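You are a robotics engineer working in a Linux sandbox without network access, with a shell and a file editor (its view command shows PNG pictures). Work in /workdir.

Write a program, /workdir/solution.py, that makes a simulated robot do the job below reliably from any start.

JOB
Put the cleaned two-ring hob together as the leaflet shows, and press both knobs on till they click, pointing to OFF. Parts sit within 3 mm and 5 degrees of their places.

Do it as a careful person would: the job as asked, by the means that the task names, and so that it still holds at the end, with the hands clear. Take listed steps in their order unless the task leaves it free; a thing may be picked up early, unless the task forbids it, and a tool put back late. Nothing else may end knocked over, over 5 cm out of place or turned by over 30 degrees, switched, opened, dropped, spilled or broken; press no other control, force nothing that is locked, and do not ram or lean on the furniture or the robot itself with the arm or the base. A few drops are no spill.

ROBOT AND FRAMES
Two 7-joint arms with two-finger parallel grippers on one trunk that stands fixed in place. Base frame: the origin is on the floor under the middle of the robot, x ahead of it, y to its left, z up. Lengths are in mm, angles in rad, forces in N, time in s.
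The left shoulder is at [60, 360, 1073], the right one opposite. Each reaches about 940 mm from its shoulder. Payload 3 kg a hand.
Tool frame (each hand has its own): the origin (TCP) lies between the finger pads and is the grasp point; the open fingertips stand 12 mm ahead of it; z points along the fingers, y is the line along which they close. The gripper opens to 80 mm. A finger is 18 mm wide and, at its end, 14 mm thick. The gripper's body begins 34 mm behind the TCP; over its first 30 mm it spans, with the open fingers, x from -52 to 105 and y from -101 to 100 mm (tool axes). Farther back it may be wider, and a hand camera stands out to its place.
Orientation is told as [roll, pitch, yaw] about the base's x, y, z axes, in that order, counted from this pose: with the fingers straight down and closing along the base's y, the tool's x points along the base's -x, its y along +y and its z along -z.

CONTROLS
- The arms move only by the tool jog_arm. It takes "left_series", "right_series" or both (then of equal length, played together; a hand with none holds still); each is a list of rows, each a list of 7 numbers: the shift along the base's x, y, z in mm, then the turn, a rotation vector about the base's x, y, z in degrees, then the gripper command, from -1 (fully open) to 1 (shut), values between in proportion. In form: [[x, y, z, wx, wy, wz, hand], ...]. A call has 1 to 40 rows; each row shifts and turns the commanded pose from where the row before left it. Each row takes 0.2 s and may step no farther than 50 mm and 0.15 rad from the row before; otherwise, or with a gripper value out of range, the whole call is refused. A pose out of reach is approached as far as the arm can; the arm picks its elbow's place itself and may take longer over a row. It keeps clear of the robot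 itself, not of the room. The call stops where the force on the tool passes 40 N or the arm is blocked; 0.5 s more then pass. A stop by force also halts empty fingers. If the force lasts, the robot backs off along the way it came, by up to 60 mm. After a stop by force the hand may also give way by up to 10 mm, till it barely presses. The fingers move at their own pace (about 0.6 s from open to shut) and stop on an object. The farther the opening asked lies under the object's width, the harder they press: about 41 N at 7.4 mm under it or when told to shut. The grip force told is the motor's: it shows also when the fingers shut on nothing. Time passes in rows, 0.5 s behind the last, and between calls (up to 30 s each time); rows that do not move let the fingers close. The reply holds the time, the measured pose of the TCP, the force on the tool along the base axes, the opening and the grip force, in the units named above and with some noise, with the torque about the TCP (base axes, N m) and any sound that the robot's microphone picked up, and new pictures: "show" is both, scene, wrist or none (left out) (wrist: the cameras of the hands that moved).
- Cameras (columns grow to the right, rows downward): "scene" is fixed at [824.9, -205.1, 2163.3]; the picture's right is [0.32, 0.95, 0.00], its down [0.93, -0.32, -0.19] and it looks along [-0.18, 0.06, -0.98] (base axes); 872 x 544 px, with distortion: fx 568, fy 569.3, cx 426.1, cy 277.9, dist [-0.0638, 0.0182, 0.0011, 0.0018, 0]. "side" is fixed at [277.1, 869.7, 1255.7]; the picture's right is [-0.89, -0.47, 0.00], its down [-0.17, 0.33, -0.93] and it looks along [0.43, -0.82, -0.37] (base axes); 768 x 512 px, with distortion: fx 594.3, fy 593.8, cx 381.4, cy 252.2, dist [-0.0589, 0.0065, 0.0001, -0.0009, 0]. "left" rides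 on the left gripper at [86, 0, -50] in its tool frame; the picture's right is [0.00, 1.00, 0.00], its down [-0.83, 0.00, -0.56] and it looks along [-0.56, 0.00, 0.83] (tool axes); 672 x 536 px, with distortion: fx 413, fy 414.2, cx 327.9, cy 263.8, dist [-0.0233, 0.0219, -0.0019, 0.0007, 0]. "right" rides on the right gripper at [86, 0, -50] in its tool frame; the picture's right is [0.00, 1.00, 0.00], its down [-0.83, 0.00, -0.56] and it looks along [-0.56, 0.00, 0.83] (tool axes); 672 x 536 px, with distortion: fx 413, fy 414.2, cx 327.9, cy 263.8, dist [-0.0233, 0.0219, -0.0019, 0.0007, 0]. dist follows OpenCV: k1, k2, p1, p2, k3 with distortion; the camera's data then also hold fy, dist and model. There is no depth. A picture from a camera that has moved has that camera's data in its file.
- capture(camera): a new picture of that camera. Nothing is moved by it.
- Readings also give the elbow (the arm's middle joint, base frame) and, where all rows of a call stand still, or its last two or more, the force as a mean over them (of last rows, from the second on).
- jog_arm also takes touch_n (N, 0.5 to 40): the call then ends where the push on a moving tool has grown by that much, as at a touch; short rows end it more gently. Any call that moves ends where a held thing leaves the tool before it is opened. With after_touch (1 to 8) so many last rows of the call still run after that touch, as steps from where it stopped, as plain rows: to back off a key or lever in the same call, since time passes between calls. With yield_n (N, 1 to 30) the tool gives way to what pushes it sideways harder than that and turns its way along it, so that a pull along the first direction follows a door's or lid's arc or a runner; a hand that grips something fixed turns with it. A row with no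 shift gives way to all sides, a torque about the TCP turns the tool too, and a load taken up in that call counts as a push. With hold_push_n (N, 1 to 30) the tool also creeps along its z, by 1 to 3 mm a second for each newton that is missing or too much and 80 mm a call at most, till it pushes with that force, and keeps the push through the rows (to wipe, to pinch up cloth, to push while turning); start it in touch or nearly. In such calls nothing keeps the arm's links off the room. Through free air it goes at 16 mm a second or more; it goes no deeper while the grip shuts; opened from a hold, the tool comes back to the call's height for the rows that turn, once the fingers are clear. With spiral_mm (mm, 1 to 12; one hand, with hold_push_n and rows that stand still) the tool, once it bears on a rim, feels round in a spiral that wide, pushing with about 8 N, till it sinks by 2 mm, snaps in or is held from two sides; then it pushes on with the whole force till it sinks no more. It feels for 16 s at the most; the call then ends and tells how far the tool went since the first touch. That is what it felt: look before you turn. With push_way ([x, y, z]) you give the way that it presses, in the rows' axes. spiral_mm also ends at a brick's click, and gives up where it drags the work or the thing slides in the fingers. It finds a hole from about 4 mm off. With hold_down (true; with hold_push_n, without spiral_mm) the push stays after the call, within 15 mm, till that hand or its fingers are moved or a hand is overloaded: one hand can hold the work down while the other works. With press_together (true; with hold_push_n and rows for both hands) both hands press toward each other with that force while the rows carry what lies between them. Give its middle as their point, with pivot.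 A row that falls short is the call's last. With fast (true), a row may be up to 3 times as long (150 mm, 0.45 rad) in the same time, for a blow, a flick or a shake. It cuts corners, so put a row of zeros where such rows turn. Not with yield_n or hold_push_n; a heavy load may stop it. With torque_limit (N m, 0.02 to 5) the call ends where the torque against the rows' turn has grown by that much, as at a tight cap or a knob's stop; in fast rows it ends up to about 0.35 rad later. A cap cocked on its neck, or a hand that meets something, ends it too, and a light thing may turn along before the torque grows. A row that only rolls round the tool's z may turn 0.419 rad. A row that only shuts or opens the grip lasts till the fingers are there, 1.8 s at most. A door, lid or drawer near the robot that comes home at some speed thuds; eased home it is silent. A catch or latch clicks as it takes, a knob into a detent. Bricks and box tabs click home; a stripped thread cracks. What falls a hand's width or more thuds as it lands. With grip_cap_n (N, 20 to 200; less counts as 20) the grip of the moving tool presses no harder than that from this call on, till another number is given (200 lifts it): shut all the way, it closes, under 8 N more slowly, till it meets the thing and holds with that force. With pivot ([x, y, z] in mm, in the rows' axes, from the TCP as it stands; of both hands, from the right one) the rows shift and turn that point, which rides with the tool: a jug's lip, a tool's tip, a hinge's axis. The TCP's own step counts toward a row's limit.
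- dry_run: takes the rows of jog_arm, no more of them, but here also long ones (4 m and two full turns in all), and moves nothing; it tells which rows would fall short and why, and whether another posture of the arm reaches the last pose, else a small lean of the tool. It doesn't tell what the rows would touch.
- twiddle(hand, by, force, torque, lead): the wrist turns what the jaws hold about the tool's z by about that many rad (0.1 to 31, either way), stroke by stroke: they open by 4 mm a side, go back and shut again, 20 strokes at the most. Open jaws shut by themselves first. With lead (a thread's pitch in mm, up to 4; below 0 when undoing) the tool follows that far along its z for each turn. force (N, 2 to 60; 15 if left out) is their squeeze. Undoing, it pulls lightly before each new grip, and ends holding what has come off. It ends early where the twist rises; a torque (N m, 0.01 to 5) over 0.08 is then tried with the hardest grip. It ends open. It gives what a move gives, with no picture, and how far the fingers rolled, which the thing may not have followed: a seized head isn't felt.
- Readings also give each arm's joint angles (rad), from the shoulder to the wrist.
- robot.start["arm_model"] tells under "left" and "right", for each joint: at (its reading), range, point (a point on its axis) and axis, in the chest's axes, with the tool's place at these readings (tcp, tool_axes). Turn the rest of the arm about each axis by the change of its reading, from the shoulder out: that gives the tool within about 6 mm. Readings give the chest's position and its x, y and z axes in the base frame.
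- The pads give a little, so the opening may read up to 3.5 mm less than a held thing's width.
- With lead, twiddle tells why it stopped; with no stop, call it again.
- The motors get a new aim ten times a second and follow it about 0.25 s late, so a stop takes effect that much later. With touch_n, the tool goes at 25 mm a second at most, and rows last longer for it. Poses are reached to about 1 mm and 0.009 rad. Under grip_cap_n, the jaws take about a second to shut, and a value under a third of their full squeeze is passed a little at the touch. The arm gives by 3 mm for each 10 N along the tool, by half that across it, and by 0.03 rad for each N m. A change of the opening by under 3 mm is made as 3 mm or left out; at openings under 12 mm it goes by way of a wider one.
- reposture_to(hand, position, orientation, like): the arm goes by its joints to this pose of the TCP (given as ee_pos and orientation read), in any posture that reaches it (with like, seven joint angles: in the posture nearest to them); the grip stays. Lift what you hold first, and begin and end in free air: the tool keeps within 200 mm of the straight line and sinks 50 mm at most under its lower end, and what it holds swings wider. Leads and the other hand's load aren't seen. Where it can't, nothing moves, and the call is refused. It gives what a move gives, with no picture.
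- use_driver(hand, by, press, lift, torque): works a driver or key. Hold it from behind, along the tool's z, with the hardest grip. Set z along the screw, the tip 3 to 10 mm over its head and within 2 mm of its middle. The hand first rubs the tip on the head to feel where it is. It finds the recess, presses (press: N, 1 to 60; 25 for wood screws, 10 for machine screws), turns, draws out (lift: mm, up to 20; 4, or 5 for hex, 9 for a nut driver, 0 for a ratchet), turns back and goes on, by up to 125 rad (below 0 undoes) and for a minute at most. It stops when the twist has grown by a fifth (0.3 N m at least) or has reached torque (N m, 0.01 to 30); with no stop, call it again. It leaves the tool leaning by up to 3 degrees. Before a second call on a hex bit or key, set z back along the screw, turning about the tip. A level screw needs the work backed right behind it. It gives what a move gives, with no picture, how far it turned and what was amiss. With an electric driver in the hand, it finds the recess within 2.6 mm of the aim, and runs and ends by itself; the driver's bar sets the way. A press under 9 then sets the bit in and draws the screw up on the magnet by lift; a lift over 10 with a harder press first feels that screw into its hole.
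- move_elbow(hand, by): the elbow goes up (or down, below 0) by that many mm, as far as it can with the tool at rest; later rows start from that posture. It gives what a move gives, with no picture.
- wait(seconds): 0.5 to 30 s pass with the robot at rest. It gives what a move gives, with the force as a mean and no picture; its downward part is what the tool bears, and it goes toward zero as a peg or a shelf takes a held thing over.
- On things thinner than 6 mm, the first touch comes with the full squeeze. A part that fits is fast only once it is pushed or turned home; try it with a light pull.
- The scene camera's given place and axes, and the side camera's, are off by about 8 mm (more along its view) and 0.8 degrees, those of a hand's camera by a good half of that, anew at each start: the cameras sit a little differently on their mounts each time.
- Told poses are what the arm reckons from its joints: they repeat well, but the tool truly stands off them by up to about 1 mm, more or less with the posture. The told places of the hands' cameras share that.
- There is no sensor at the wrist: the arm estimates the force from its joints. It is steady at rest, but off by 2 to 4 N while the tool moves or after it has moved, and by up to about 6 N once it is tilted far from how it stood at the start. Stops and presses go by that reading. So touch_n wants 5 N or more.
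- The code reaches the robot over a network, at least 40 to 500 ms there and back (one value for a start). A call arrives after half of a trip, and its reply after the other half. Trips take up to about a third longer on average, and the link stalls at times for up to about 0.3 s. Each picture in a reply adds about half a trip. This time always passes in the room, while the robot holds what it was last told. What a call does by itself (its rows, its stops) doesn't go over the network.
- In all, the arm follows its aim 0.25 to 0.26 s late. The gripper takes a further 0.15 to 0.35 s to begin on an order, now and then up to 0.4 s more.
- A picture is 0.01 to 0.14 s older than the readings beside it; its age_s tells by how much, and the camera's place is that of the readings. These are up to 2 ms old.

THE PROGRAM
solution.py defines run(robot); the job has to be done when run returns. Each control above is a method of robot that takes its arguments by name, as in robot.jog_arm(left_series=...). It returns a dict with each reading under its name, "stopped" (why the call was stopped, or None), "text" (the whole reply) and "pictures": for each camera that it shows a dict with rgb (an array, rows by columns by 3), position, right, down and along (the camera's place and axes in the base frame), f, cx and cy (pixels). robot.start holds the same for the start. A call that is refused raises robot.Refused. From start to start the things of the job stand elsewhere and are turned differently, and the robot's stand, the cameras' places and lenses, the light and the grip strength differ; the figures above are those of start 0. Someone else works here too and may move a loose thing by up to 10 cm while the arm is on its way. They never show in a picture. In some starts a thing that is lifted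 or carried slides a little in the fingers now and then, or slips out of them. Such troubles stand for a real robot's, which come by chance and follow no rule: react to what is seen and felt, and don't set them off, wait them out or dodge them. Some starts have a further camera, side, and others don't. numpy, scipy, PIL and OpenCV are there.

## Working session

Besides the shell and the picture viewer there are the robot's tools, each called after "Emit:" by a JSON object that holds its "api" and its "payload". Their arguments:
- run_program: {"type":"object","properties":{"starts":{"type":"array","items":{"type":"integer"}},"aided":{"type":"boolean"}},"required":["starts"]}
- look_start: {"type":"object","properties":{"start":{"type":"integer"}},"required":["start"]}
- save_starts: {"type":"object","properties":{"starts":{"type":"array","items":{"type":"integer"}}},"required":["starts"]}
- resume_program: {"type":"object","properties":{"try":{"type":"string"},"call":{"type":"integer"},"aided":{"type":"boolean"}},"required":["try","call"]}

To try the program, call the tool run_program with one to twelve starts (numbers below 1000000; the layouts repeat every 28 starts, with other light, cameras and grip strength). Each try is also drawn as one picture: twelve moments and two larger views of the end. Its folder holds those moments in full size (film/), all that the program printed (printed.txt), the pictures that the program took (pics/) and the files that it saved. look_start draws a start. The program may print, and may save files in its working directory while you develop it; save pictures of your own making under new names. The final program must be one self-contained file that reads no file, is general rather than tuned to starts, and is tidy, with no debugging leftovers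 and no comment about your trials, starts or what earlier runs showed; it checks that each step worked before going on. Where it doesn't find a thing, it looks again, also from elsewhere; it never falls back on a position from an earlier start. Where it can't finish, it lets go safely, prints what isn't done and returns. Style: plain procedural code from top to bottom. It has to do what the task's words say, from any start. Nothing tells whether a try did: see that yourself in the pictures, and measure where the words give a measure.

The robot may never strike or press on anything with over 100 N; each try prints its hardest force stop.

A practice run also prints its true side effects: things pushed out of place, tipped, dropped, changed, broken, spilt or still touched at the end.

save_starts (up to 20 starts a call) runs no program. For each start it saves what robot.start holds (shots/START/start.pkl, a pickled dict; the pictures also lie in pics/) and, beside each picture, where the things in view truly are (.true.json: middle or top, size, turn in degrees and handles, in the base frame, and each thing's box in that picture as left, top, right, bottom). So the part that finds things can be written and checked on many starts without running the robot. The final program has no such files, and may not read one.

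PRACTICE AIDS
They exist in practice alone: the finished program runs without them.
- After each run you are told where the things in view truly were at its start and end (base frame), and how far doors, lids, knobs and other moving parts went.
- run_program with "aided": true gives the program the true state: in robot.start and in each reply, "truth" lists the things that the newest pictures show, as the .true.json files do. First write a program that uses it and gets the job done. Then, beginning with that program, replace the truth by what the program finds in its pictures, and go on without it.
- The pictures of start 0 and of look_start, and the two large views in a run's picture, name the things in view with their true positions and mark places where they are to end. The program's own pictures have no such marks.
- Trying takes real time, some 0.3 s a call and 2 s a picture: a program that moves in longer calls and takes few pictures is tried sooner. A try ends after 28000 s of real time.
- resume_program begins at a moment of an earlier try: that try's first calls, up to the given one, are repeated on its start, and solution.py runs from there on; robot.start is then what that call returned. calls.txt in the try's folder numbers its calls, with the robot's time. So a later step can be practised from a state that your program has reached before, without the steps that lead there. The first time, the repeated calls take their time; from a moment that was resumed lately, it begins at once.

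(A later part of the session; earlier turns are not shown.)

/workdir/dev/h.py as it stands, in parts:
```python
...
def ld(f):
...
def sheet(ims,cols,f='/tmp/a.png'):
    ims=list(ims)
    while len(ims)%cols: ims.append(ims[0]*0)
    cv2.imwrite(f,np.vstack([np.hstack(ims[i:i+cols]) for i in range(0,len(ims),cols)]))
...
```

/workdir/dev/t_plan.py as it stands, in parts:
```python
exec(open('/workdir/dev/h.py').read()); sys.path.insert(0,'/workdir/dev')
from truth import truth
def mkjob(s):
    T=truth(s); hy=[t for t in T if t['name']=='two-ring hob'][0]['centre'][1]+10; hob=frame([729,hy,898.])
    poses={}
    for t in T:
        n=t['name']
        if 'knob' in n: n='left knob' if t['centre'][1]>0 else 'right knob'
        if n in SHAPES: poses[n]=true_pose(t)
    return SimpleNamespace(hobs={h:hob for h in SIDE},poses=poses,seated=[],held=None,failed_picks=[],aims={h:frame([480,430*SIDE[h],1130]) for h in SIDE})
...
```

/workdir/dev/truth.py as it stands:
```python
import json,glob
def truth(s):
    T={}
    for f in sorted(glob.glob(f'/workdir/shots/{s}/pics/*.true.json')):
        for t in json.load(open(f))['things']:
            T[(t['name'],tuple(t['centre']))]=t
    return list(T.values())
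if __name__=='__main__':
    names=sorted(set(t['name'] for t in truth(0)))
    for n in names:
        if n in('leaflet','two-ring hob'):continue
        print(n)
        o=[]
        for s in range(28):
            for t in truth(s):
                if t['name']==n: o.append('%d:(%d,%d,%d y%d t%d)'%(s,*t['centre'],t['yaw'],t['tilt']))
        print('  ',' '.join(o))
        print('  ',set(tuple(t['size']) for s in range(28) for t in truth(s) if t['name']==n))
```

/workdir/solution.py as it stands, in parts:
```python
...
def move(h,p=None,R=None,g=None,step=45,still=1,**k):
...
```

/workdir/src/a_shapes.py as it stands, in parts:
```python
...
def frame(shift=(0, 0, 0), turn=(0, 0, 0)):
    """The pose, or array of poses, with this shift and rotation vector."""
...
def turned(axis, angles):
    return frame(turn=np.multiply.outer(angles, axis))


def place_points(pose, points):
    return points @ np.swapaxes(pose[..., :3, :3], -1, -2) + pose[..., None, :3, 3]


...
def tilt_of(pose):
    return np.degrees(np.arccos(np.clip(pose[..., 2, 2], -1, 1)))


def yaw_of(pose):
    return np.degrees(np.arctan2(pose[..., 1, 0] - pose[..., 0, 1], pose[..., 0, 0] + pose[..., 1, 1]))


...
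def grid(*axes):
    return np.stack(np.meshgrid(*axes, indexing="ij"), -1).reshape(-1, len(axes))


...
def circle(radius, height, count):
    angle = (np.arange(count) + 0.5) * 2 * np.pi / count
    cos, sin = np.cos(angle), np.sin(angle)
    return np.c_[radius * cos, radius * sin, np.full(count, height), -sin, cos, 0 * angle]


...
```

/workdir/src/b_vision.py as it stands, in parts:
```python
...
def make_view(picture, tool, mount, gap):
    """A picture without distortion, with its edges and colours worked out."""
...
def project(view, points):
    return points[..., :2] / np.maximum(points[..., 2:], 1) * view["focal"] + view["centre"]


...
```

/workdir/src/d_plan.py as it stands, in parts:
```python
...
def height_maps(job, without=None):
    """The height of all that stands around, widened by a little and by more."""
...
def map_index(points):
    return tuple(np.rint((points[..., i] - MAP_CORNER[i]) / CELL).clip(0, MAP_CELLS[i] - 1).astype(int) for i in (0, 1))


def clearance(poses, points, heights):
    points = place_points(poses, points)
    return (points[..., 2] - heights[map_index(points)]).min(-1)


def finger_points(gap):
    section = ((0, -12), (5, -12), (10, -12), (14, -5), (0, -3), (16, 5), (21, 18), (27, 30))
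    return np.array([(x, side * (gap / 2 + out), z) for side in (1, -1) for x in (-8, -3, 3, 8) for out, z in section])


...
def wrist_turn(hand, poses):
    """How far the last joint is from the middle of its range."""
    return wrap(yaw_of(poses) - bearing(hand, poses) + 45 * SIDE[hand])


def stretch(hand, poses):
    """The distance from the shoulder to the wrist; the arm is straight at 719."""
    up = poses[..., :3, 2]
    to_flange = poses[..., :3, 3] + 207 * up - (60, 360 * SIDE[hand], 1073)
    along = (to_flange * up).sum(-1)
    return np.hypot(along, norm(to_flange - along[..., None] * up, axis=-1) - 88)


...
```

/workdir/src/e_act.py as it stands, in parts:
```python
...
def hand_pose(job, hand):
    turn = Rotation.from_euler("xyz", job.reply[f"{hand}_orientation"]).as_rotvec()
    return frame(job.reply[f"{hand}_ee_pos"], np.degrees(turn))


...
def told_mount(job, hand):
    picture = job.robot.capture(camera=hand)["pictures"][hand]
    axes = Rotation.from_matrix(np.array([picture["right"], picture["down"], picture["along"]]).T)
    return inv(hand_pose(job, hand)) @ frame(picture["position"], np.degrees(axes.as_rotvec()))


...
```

View /workdir/start0/pics/000_scene.png

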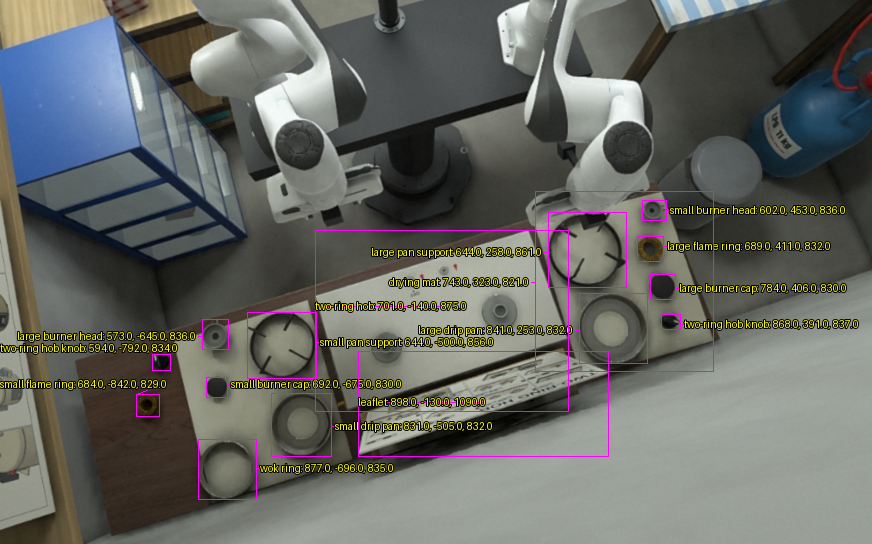

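View /workdir/start0/pics/000_side.png

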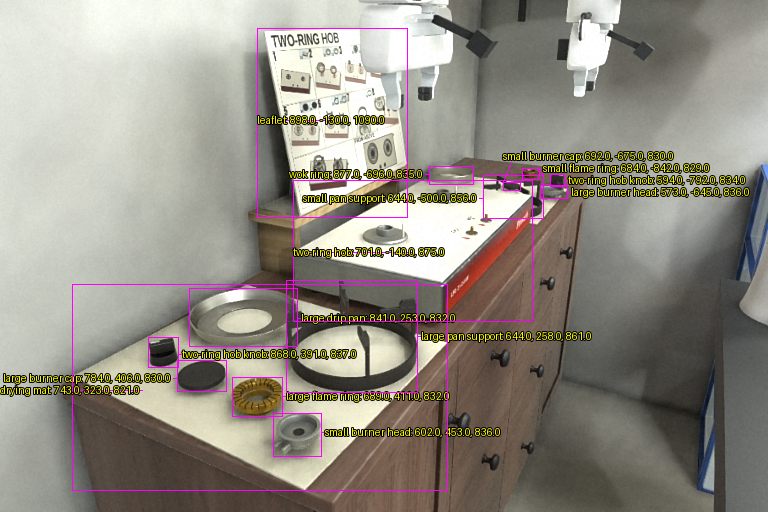

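```bash
cd /workdir && export OMP_NUM_THREADS=1 && cat > dev/t_why.py <<'EOF'
exec(open('/workdir/dev/t_plan.py').read().split("if __name__")[0])
s=int(sys.argv[1]); name=sys.argv[2]
job=mkjob(s)
for n in STEPS:
    if n==name: break
    job.poses[n]=job.hobs['left']@STEPS[n]['seat']
print(job.poses[name][:3,3],yaw_of(job.poses[name]))
maps=height_maps(job)
for hand in SIDE:
  for g in STEPS[name]['grips']:
    rolls = frame(-4 * Z) @ turned(X, np.array(list(g["rolls"]))) @ frame(4 * Z)
    P=(job.poses[name]@g['poses'][:,None]@rolls).reshape(-1,4,4)
    r=stretch(hand,P); tw=abs(wrist_turn(hand,P)); f=clearance(P,finger_points(g['opening']),maps[0]); b=clearance(P,BODY,maps[1])
    ok=(r<715)&(tw<150)&(tilt_of(P)<42)
    print(hand,g['width'],len(P),'reach',ok.sum(),'fingers',(ok&(f>-1)).sum(),'body',(ok&(b>3)).sum(),'minreach',r.min().round())
    for i in np.flatnonzero(ok&(f>-1))[:12]:
        pts=place_points(P[i],BODY); c=pts[:,2]-maps[1][map_index(pts)]; j=c.argmin()
        print('   yaw %.0f tilt %.0f reach %.0f f %.1f b %.1f'%(yaw_of(P[i]),tilt_of(P[i]),r[i],f[i],b[i]),BODY[j],pts[j])
EOF
python3 dev/t_why.py 8 "left knob"; python3 dev/t_why.py 22 "large burner cap"; python3 dev/truth.py | cut -c1-900
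```

```text
[929. 521. 823.] 106.99999999999999
left 12 5 reach 0 fingers 0 body 0 minreach 749.0
left 12 110 reach 0 fingers 0 body 0 minreach 744.0
left 35 1320 reach 46 fingers 22 body 0 minreach 701.0
   yaw -175 tilt 30 reach 715 f -0.9 b -1033.5 [-30.  99.  34.] [955.34 416.6  864.54]
   yaw -178 tilt 33 reach 706 f 7.9 b -989.5 [-57.1 -42.   40. ] [953.62 563.89 908.45]
   yaw 180 tilt 34 reach 709 f 4.0 b -994.1 [-57.1 -42.   40. ] [956.41 569.04 903.89]
   yaw -176 tilt 34 reach 704 f 4.0 b -994.1 [-57.1  42.   40. ] [959.69 474.99 903.89]
   yaw 178 tilt 36 reach 715 f 0.3 b -999.2 [-57.1 -42.   40. ] [959.53 573.49 898.84]
   yaw -174 tilt 36 reach 704 f 0.3 b -1030.4 [-30.  99.  34.] [952.96 416.52 867.63]
   yaw -163 tilt 33 reach 705 f 7.9 b -1017.5 [-15.   82.5  34. ] [947.44 440.37 880.49]
   yaw -165 tilt 34 reach 704 f 4.0 b -1002.8 [-30.  66.  34.] [949.11 463.49 895.17]
   yaw -167 tilt 36 reach 705 f 0.3 b -995.8 [-57.1 -25.2  40. ] [947.56 563.37 902.25]
   yaw -10 tilt 30 reach 710 f -0.9 b -1006.9 [ 50. -42.  40.] [948.23 463.81 891.09]
   yaw -13 tilt 33 reach 711 f 7.9 b -1009.3 [30. 66. 34.] [950.32 583.81 888.66]
   yaw -11 tilt 34 reach 705 f 4.0 b -1001.1 [30.  82.5 34. ] [947.67 595.98 896.86]
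right 12 5 reach 0 fingers 0 body 0 minreach 1108.0
right 12 110 reach 0 fingers 0 body 0 minreach 1067.0
right 35 1320 reach 0 fingers 0 body 0 minreach 1051.0
[914. 485. 823.] -169.00000000000003
left 60 1320 reach 147 fingers 60 body 0 minreach 680.0
   yaw -169 tilt 21 reach 710 f 6.5 b -1013.5 [-30.  99.  34.] [948.42 390.84 884.55]
   yaw -170 tilt 22 reach 710 f 0.9 b -1001.3 [-57.1 -25.2  40. ] [947.66 522.49 896.69]
   yaw -168 tilt 22 reach 712 f 0.9 b -1025.0 [-30.  99.  34.] [953.51 387.86 873.02]
   yaw -169 tilt 27 reach 696 f 6.8 b -993.8 [-57.1   8.4  40. ] [947.72 483.   904.23]
   yaw -171 tilt 28 reach 696 f 1.5 b -991.7 [-72.4 -42.   40. ] [952.95 540.5  906.32]
   yaw -167 tilt 28 reach 698 f 1.5 b -1022.4 [-30.  99.  34.] [950.22 387.22 875.58]
   yaw -169 tilt 33 reach 685 f 7.6 b -989.8 [-57.1  42.   40. ] [947.64 448.75 908.15]
   yaw -171 tilt 34 reach 685 f 2.5 b -984.4 [-72.4 -25.2  40. ] [948.24 522.6  913.64]
   yaw -167 tilt 34 reach 686 f 2.5 b -994.4 [-57.1  42.   40. ] [951.51 444.36 903.59]
   yaw -154 tilt 21 reach 713 f 6.5 b -1018.8 [-15.   82.5  34. ] [951.8  411.65 879.17]
   yaw -155 tilt 22 reach 707 f 0.9 b -1007.8 [-15.  99.  34.] [952.89 399.79 890.17]
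   yaw -154 tilt 27 reach 699 f 6.8 b -1018.2 [-15.   82.5  34. ] [948.3  409.94 879.77]
right 60 1320 reach 0 fingers 0 body 0 minreach 1015.0
drying mat
   0:(743,323,821 y-93 t0) 1:(742,374,821 y-93 t0) 3:(750,320,821 y-90 t0) 4:(741,373,821 y-92 t0) 5:(744,373,821 y-92 t0) 6:(754,381,821 y-90 t0) 7:(745,367,821 y-91 t0) 8:(752,368,821 y-91 t0) 10:(750,270,821 y-90 t0) 11:(750,370,821 y-90 t0) 12:(750,370,821 y-90 t0) 13:(750,370,821 y-90 t0) 14:(750,370,821 y-90 t0) 15:(747,-547,821 y-91 t0) 17:(739,367,821 y-89 t0) 19:(750,270,821 y-90 t0) 20:(750,370,821 y-90 t0) 21:(750,320,821 y-90 t0) 22:(750,370,821 y-90 t0) 23:(750,370,821 y-90 t0) 24:(750,370,821 y-90 t0) 25:(750,370,821 y-90 t0) 26:(750,370,821 y-90 t0) 27:(742,371,821 y-88 t0)
   {(335.0, 385.0, 3.0)}
large burner cap
   0:(784,406,830 y-93 t0) 1:(803,478,830 y-98 t0) 2:(789,500,830 y-172 t0) 3:(793,397,830 y8 t0) 4:(773,510,830 y-46 t0) 5:(783,456,830 y-92 t0) 6:(777,519,830 y-25 t0) 7:(796,472,830 y-34 t0) 8:(843,501,830 y76 t0) 9:(786,405,830 y-90 t0) 10:(775,408,830 y13 t0) 11:(786,455,830 y-90 t0) 12:(846,500,830 y89 t0) 13:(786,455,830 y-90 t0) 14:(797,443,830 y171 t0) 15:(782,522,830 y117 t0) 16:(782,497,830 y8 t0) 17:(781,503,830 y-79 t0) 18:(838,519,830 y87 t0) 19:(783,387,830 y176 t0) 20:(771,491,830 y168 t0) 21:(783,387,830 y178 t0) 22:(914,485,830 y101 t0) 23:(786,455,830 y-90 t0) 24:(828,515,830 y87 t0) 25:(826,515,830 y-29 t0) 26:(784,487,830 y-127 t0) 27:(893,510,830 y-162 t0)
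   {(60.0, 60.0, 14.0)}
large burner head
   0:(573,-645,836 y-103 t0) 1:(603,-614,836 y25 t0) 2:(597,-598,836 y-50 t0) 3:(573,-679,836 y-13 t0) 4:(597,-598,836 y-50 t0) 5:(549,-626,837 y14 t34) 6:(578,-578,836 y-95 t0) 7:(584,-629,836 y21 t0) 8:(574,-613,836 y95 t0) 9:(565,-628,836 y-168 t0) 10:(599,-705,836 y-51 t0) 11:(597,-598,836 y-50 t0) 12:(654,-660,836 y-110 t0) 13:(613,-787,833 y7 t0) 14:(757,-764,833 y172 t0) 15:(594,-608,836 y-51 t0) 16:(674,-805,833 y157 t0) 17:(706,-754,833 y88 t0) 18:(589,-790,833 y100 t0) 19:(597,-698,836 y-50 t0) 20:(594,-589,836 y10 t0) 21:(590,-748,836 y-105 t0) 22:(867,-751,833 y-16 t0) 23:(604,-758,833 y-153 t0) 24:(597,-598,836 y-50 t0) 25:(705,-770,833 y-82 t0) 26:(549,-758,833 y-39 t0) 27:(698,-765,833 y66 t0)
   {(60.0, 70.0, 26.0)}
large drip pan
   0:(841,253,832 y-93 t0) 1:(840,304,832 y-93 t0) 2:(851,305,832 y-90 t0) 3:(851,255,832 y-90 t0) 4:(831,280,832 y-179 t0) 5:(842,303,832 y-92 t0) 6:(854,315,832 y-90 t0) 7:(845,300,832 y-91 t0) 8:(852,302,832 y-91 t0) 9:(851,255,832 y-90 t0) 10:(851,205,832 y-90 t0) 11:(851,305,832 y-90 t0) 12:(851,305,832 y-90 t0) 13:(851,305,832 y-90 t0) 14:(851,305,832 y-90 t0) 15:(848,312,832 y-91 t0) 16:(851,305,832 y-90 t0) 17:(841,304,832 y-89 t0) 18:(851,305,832 y-90 t0) 19:(851,205,832 y-90 t0) 20:(851,305,832 y-90 t0) 21:(851,255,832 y-90 t0) 22:(851,305,832 y-90 t0) 23:(854,312,832 y-11 t0) 24:(851,305,832 y-90 t0) 25:(851,305,832 y-90 t0) 26:(851,305,832 y-90 t0) 27:(845,309,832 y-88 t0)
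   {(162.0, 162.0, 18.0)}
large flame ring
   0:(689,411,832 y-93 t0) 1:(698,501,832 y-32 t0) 2:(691,455,832 y-90 t0) 3:(701,437,832 y-30 t0) 4:(685,460,832 y-92 t0) 5:(688,460,832 y-92 t0) 6:(695,466,832 y-90 t0) 7:(692,440,832 y-162 t0) 8:(694,454,832 y-91 t0) 9:(909,389,832 y90 t0) 10:(685,408,832 y-85 t0) 11:(691,455,832 y-90 t0) 12:(695,508,832 y-156 t0) 13:(691,455,832 y-90 t0) 14:(691,455,832 y-90 t0) 15:(685,502,832 y-136 t0) 16:(670,487,832 y61 t0) 17:(660,490,832 y-40 t0) 18:(694,499,832 y-54 t0) 19:(691,355,832 y-90 t0) 20:(666,478,832 y112 t0) 21:(691,405,832 y-90 t0) 22:(691,455,832 y-90 t0) 23:(691,455,832 y-90 t0) 24:(692,512,832 y-17 t0) 25:(731,484,832 y-172 t0) 26:(691,455,832 y-90 t0) 27:(738,471,832 y108 t0)
   {(59.0, 59.0, 19.0)}
large pan support
   0:(644,258,861 y-93 t0) 1:(643,308,861 y-93 t0) 2:(654,300,861 y-90 t0) 3:(654,250,861 y-90 t0) 4:(643,306,861 y-92 t0) 5:(645,307,861 y-92 t0) 6:(657,311,861 y-90 t0) 7:(647,299,861 y-91 t0) 8:(655,299,861 y-91 t0) 9:(654,250,861 y-90 t0) 10:(654,200,861 y-90 t0) 11:(654,300,861 y-90 t0) 12:(654,300,861 y-90 t0) 13:(654,300,861 y-90 t0) 14:(654,300,861 y-90 t0) 15:(634,296,861 y177 t0) 16:(654,300,861 y-90 t0) 17:(644,295,861 y-89 t0) 18:(654,300,861 y-90 t0) 19:(654,200,861 y-90 t0) 20:(654,300,861 y-90 t0) 21:(614,234,861 y91 t0) 22:(654,300,861 y-90 t0) 23:(654,300,861 y-90 t0) 24:(654,300,861 y-90 t0) 25:(654,300,861 y-90 t0) 26:(654,300,861 y-90 t0) 27:(648,298,861 y-88 t0)
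   {(174.0, 174.0, 76.0)}
small burner cap
   0:(692,-675,830 y140 t0) 1:(737,-689,830 y-40 t0) 2:(726,-655,830 y-90 t0) 3:(603,-826,827 y-38 t0) 4:(718,-753,827 y101 t0) 5:(715,-710,829 y17 t10) 6:(637,-775,827 y-126 t0) 7:(569,-737,829 y77 t12) 8:(598,-698,830 y2 t0) 9:(636,-742,830 y-55 t0) 10:(743,-849,827 y-61 t0) 11:(660,-750,827 y63 t0) 12:(660,-778,827 y58 t0) 13:(723,-695,830 y-49 t0) 14:(563,-614,830 y-126 t0) 15:(703,-747,827 y1 t0) 16:(580,-736,827 y-5 t0) 17:(595,-746,827 y-38 t0) 18:(694,-772,827 y5 t0) 19:(695,-683,830 y-92 t0) 20:(681,-691,830 y-159 t0) 21:(736,-807,827 y-137 t0) 22:(728,-584,830 y49 t0) 23:(691,-590,830 y-109 t0) 24:(780,-753,827 y-10 t0) 25:(604,-578,830 y18 t0) 26:(647,-758,827 y173 t0) 27:(609,-600,830 y-88 t0)
   {(48.0, 48.0, 14.0)}
small burner head
   0:(602,453,836 y177 t0) 1:(560,480,836 y-172 t0) 2:(585,471,836 y-49 t0) 3:(566,426,836 y161 t0) 4:(607,525,836 y-7 t0) 5:(590,488,836 y57 t0) 6:(591,461,836 y136 t0) 7:(601,514,836 y75 t0) 8:(600,447,836 y-51 t0) 9:(613,415,836 y-72 t0) 10:(601,389,836 y92 t0) 11:(593,481,836 y7 t0) 12:(597,447,836 y-50 t0) 13:(562,493,836 y-180 t0) 14:(597,447,836 y-50 t0) 15:(572,520,836 y-75 t0) 16:(580,489,836 y-38 t0) 17:(555,473,836 y133 t0) 18:(569,477,836 y-172 t0) 19:(610,371,836 y7 t0) 20:(579,444,836 y108 t0) 21:(611,447,836 y-115 t0) 22:(578,476,836 y-77 t0) 23:(617,477,836 y-10 t0) 24:(583,479,836 y-133 t0) 25:(578,471,836 y-38 t0) 26:(597,447,836 y-50 t0) 27:(628,507,836 y-54 t0)
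   {(48.0, 58.0, 26.0)}
small drip pan
   0:(831,-505,832 y-90 t0) 1:(831,-479,832 y-90 t0) 2:(831,-455,832 y-90 t0) 3:(825,-525,832 y-89 t0) 4:(831,-455,832 y-90 t0) 5:(831,-455,832 y-90 t0) 6:(831,-455,832 y-90 t0) 7:(846,-507,832 y-93 t0) 8:(814,-446,832 y90 t0) 9:(831,-505,832 y-90 t0) 10:(834,-564,832 y-91 t0) 11:(831,-455,832 y-90 t0) 12:(831,-455,832 y-90 t0) 13:(831,-455,832 y-90 t0) 14:(831,-455,832 y-90 t0) 15:(829,-468,832 y-91 t0) 16:(827,-481,832 y25 t0) 17:(853,-467,832 y174 t0) 18:(831,-455,832 y-90 t0) 19:(831,-555,832 y-90 t0) 20:(825,-465,832 y2 t0) 21:(831,-505,832 y-90 t0) 22:(831,-455,832 y-90 t0) 23:(831,-455,832 y-90 t0) 24:(807,-456,832 y2 t0) 25:(831,-455,832 y-90 t0) 26:(856,-477,832 y84 t0) 27:(860,-444,832 y88 t0)
   {(138.0, 138.0, 18.0)}
small flame ring
   0:(684,-842,829 y-112 t0) 1:(653,-723,832 y83 t0) 2:(691,-580,832 y-90 t0) 3:(684,-712,832 y79 t0) 4:(721,-580,832 y91 t0) 5:(650,-787,829 y-165 t0) 6:(725,-642,832 y-156 t0) 7:(730,-778,829 y135 t0) 8:(894,-599,832 y170 t0) 9:(688,-619,832 y95 t0) 10:(742,-683,832 y2 t0) 11:(751,-594,832 y118 t0) 12:(729,-573,832 y-60 t0) 13:(705,-615,832 y81 t0) 14:(649,-691,832 y179 t0) 15:(849,-580,832 y99 t0) 16:(640,-596,832 y59 t0) 17:(684,-614,832 y-1 t0) 18:(703,-685,832 y144 t0) 19:(581,-791,832 y-20 t0) 20:(762,-741,829 y6 t0) 21:(746,-627,832 y-145 t0) 22:(555,-588,832 y-2 t10) 23:(559,-621,832 y-9 t0) 24:(639,-770,829 y1 t0) 25:(684,-619,832 y179 t0) 26:(792,-771,829 y133 t0) 27:(743,-612,832 y13 t0)
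   {(47.0, 47.0, 19.0)}
small pan support
   0:(644,-500,856 y-90 t0) 1:(644,-475,856 y-90 t0) 2:(644,-450,856 y-90 t0) 3:(638,-523,856 y-89 t0) 4:(644,-450,856 y-90 t0) 5:(644,-450,856 y-90 t0) 6:(644,-450,856 y-90 t0) 7:(639,-478,856 y-88 t0) 8:(644,-450,856 y-90 t0) 9:(644,-500,856 y-90 t0) 10:(647,-557,856 y-91 t0) 11:(644,-450,856 y-90 t0) 12:(644,-450,856 y-90 t0) 13:(644,-450,856 y-90 t0) 14:(644,-450,856 y-90 t0) 15:(642,-460,856 y-91 t0) 16:(644,-450,856 y-90 t0) 17:(644,-450,856 y-90 t0) 18:(644,-450,856 y-90 t0) 19:(660,-558,856 y96 t0) 20:(644,-450,856 y-90 t0) 21:(644,-500,856 y-90 t0) 22:(644,-450,856 y-90 t0) 23:(644,-450,856 y-90 t0) 24:(644,-450,856 y-90 t0) 25:(644,-450,856 y-90 t0) 26:(636,-461,856 y-91 t0) 27:(644,-450,856 y-90 t0)
   {(150.0, 150.0, 66.0)}
two-ring hob knob
   0:(868,391,837 y-38 t0) 0:(594,-792,834 y91 t0) 1:(893,461,837 y-6 t0) 1:(579,-720,837 y164 t0) 2:(901,492,837 y-72 t0) 2:(608,-741,834 y84 t0) 3:(866,442,837 y-12 t0) 3:(715,-791,836 y-33 t5) 4:(776,408,837 y-94 t0) 4:(853,-556,837 y84 t0) 5:(913,523,837 y-158 t0) 5:(705,-605,837 y139 t0) 6:(918,504,837 y9 t0) 6:(656,-694,837 y-116 t0) 7:(892,453,837 y-146 t0) 7:(698,-613,837 y38 t0) 8:(929,521,837 y17 t0) 8:(711,-746,834 y47 t0) 9:(921,478,837 y160 t0) 9:(654,-827,834 y2 t0) 10:(923,428,837 y170 t0) 10:(613,-858,834 y-159 t0) 11:(702,519,837 y97 t0) 11:(582,-748,834 y121 t0) 12:(917,428,837 y-74 t0) 12:(737,-771,834 y-96 t0) 13:(618,479,837 y-179 t0) 13:(572,-706,837 y-160 t8) 14:(841,529,837 y58 t0) 14:(563,-702,837 y121 t0) 15:(831,434,837 y1 t0) 15:(745,-577,837 y123 t0) 16:(869,503,837 y11 t0) 16:(568,-576,837 y8 t0) 17:(864,481,837 y168 t0) 17:(558,-648,837 y122 t0) 18:(823,446
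   {(37.0, 37.0, 29.0)}
wok ring
   0:(877,-696,835 y154 t0) 1:(857,-686,835 y94 t0) 2:(873,-624,835 y53 t0) 3:(825,-760,835 y94 t0) 4:(842,-691,835 y-106 t0) 5:(866,-721,834 y26 t2) 6:(859,-643,835 y156 t0) 7:(870,-710,835 y-96 t0) 8:(851,-725,834 y85 t2) 9:(881,-690,835 y91 t0) 10:(863,-725,835 y-1 t0) 11:(873,-665,835 y91 t0) 12:(869,-620,835 y-83 t0) 13:(849,-704,835 y11 t3) 14:(848,-629,835 y-89 t0) 15:(855,-693,835 y-6 t0) 16:(861,-687,835 y124 t0) 17:(833,-713,835 y175 t2) 18:(831,-615,835 y88 t0) 19:(863,-757,835 y19 t0) 20:(861,-615,835 y0 t0) 21:(860,-761,835 y-81 t2) 22:(861,-615,835 y0 t0) 23:(869,-646,835 y21 t0) 24:(861,-615,835 y0 t0) 25:(861,-615,835 y0 t0) 26:(850,-630,835 y-1 t0) 27:(861,-615,835 y0 t0)
   {(126.0, 126.0, 24.0)}
```

```bash
cd /workdir && cat > dev/x_common.py <<'EOF'

import pickle, time
np.set_printoptions(precision=1, suppress=True, linewidth=200)
def log(*a):
    with open('log.txt', 'a') as f: print(*a, file=f)
def mk(robot):
    job = SimpleNamespace(robot=robot, reply=robot.start, gaps={hand: 80 for hand in SIDE}, parked=set(), hobs={},
                          poses={}, seated=[], held=None, failed_picks=[], sounds=[])
    job.aims = {hand: hand_pose(job, hand) for hand in SIDE}
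    job.mounts = {hand: told_mount(job, hand) for hand in SIDE}
    return job
def snap(job, hand, name):
    p = dict(job.robot.capture(camera=hand)['pictures'][hand]); p['reading'] = {k: v for k, v in job.reply.items() if k not in ('pictures',)}; p['hand'] = hand
    cv2.imwrite(name + '.png', p['rgb'][:, :, ::-1]); pickle.dump(p, open(name + '.pkl', 'wb'))
EOF
cat > dev/x1.py <<'EOF'

def run(robot):
    job = mk(robot)
    # gripper portrait
    move(job, 'right', frame((560, -60, 1100)), 40)
    move(job, 'left', frame((500, 330, 1150)), 40)
    for i, yaw in enumerate((0, -45, -90)):
        move(job, 'right', frame((560, -60, 1100), yaw * Z), 40)
        P = turned(Z, -90) @ turned(Y, -50); P[:3, 3] = (560, 170, 1150)
        move(job, 'left', P, 40)
        snap(job, 'left', f'g{i}')
    move(job, 'right', frame((480, -430, 1130)), 40)
    move(job, 'left', frame((600, 430, 1100)), 40)
    for z, pitch in ((1050, -80), (900, -50)):
        P = turned(Y, pitch); P[:3, 3] = (880, 430, z)
        move(job, 'left', P, 30, 0)
        Q = P.copy(); Q[0, 3] = 975
        move(job, 'left', Q, 3, touch_n=7)
        h = hand_pose(job, 'left')
        log(z, job.reply['stopped'], h[:3, 3], job.reply['left_wrist_force'], place_points(h, finger_points(0)[[0, 8, 16, 24]]), stretch('left', h))
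        snap(job, 'left', f'w{z}')
        move(job, 'left', P, 30)
EOF
cat src/[a-e]_*.py dev/x_common.py dev/x1.py > solution.py
```

```text
(no output)
```

Emit:
{"api": "run_program", "payload": {"starts": [8], "aided": true}}

```text
start 8: the program ran to its end; ended at 42 s after 23 calls; force stops 0; side effects: none; picture: runs/010_start8/film.png
truly, at the start (base frame, mm): large drip pan middle [852.0, 302.0, 832.0], turned -91.0 degrees; large burner head middle [574.0, -613.0, 836.0], turned 95.0 degrees; large flame ring middle [694.0, 454.0, 832.0], turned -91.0 degrees; large burner cap middle [843.0, 501.0, 830.0], turned 76.0 degrees; large pan support middle [655.0, 299.0, 861.0], turned -91.0 degrees; small drip pan middle [814.0, -446.0, 832.0], turned 90.0 degrees; small burner head middle [600.0, 447.0, 836.0], turned -51.0 degrees; small flame ring middle [894.0, -599.0, 832.0], turned 170.0 degrees; small burner cap middle [598.0, -698.0, 830.0], turned 2.0 degrees; small pan support middle [644.0, -450.0, 856.0], turned -90.0 degrees; wok ring middle [851.0, -725.0, 834.0], turned 85.0 degrees; two-ring hob knob middle [929.0, 521.0, 837.0], turned 17.0 degrees; two-ring hob knob middle [711.0, -746.0, 834.0], turned 47.0 degrees; two-ring hob middle [701.0, -90.0, 875.0], turned -90.0 degrees; leaflet middle [898.0, -80.0, 1090.0], turned -90.0 degrees; drying mat middle [752.0, 368.0, 821.0], turned -91.0 degrees
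truly, at the end (base frame, mm): large drip pan middle [852.0, 302.0, 832.0], turned -91.0 degrees; large burner head middle [574.0, -613.0, 836.0], turned 95.0 degrees; large flame ring middle [694.0, 454.0, 832.0], turned -91.0 degrees; large burner cap middle [843.0, 501.0, 830.0], turned 76.0 degrees; large pan support middle [655.0, 299.0, 861.0], turned -91.0 degrees; small drip pan middle [814.0, -446.0, 832.0], turned 90.0 degrees; small burner head middle [600.0, 447.0, 836.0], turned -51.0 degrees; small flame ring middle [894.0, -599.0, 832.0], turned 170.0 degrees; small burner cap middle [598.0, -698.0, 830.0], turned 2.0 degrees; small pan support middle [644.0, -450.0, 856.0], turned -90.0 degrees; wok ring middle [851.0, -725.0, 834.0], turned 85.0 degrees; two-ring hob knob middle [929.0, 521.0, 837.0], turned 17.0 degrees; two-ring hob knob middle [711.0, -746.0, 834.0], turned 47.0 degrees; drying mat middle [752.0, 368.0, 821.0], turned -91.0 degrees; drying mat middle [750.0, -535.0, 821.0], turned -90.0 degrees
```

```bash
cd /workdir && cat runs/010_start8/log.txt runs/010_start8/printed.txt; cat dev/mont.py; python3 dev/mont.py /tmp/a.png 3 0.9 runs/010_start8/g?.png runs/010_start8/w*.png
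```

```text
1050 stopped in row 21 (left hand): the force on the tool changed by as much as was asked; the commanded pose now lies on the row's line, as far along as the tool got [ 936.3  430.1 1049.9] [-2.9, 3.9, 1.4] [[ 946.7  430.1 1039.9]
 [ 947.6  430.1 1044.9]
 [ 948.6  430.1 1050.8]
 [ 949.5  430.1 1055.7]] 662.6880082887043
900 stopped in row 20 (left hand): the force on the tool changed by as much as was asked; the commanded pose now lies on the row's line, as far along as the tool got [934.6 429.  900.1] [-1.2, 3.0, 2.0] [[938.7 429.  886.3]
 [941.9 429.  890.1]
 [945.7 429.  894.7]
 [948.9 428.9 898.6]] 670.8691035695291
import sys, cv2, numpy as np
out=sys.argv[1]; cols=int(sys.argv[2]); sc=float(sys.argv[3]); fs=sys.argv[4:]
ims=[]
for f in fs:
    im=cv2.imread(f)
    if im is None: continue
    im=cv2.resize(im,None,fx=sc,fy=sc,interpolation=cv2.INTER_AREA if sc<1 else cv2.INTER_CUBIC)
    cv2.putText(im,f[-32:],(3,12),0,0.4,(0,255,255),1)
    ims.append(im)
h=max(i.shape[0] for i in ims); w=max(i.shape[1] for i in ims)
rows=(len(ims)+cols-1)//cols
M=np.zeros((rows*h,cols*w,3),np.uint8)
for k,i in enumerate(ims):
    M[k//cols*h:k//cols*h+i.shape[0],k%cols*w:k%cols*w+i.shape[1]]=i
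cv2.imwrite(out,M)
```

View /tmp/a.png

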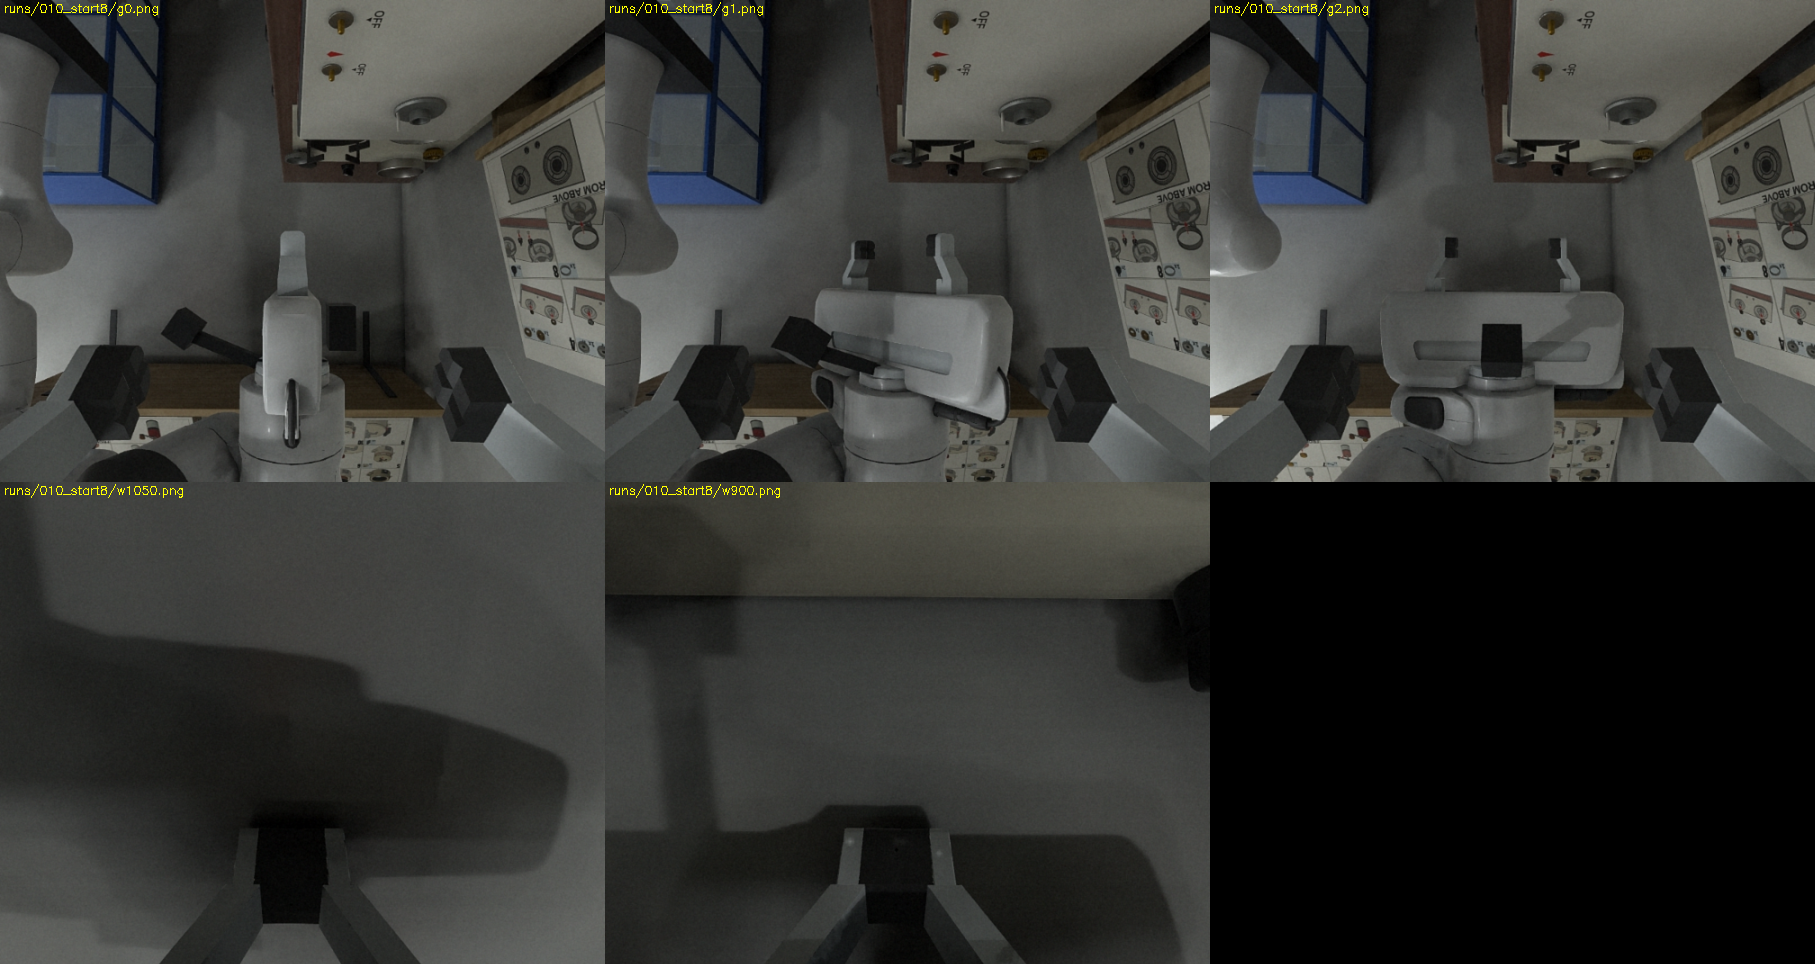

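```bash
cd /workdir && export OMP_NUM_THREADS=1 && cat > /tmp/g.py <<'EOF'
exec(open('/workdir/dev/h.py').read())
ims=[]
for i in range(3):
    p=ld(f'runs/010_start8/g{i}.pkl'); r=p['reading']
    v=make_view(p,p['tool'],MOUNT[(8,'left')],80)
    T=np.eye(4); T[:3,:3]=Rotation.from_euler('xyz',r['right_orientation']).as_matrix(); T[:3,3]=r['right_ee_pos']
    lens=np.array([[p["f"],0,p["cx"]],[0,p["fy"],p["cy"]],[0,0,1]])
    im=cv2.undistort(p['rgb'],lens,np.array(p['dist']))[:,:,::-1]; im=(255*(im/255.)**.5).astype(np.uint8)
    im=cv2.resize(im[230:510,150:480],None,fx=2.6,fy=2.6,interpolation=cv2.INTER_CUBIC)
    pts=grid(np.arange(-120,61,20),[0],np.arange(0,141,20)) if i<2 else grid([-90],np.arange(-40,41,20),np.arange(40,81,20))
    if i==2: pts=np.vstack([pts,grid([0],np.arange(-100,101,20),np.arange(0,141,20))])
    for q,u in zip(pts,project(v,place_points(v['eye']@T,pts))):
        u=(u-(150,230))*2.6+.8; cv2.circle(im,(int(u[0]),int(u[1])),2,(0,0,255) if q[0]!=-90 else (0,255,0),-1)
        if i==0 and (q[2]==0 or q[0]==-120): cv2.putText(im,'%d,%d'%(q[0],q[2]),(int(u[0]),int(u[1])-4),0,.35,(0,255,255))
    ims.append(im)
sheet([ims[0],ims[2]],2)
EOF
python3 /tmp/g.py
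```

```text
(no output)
```

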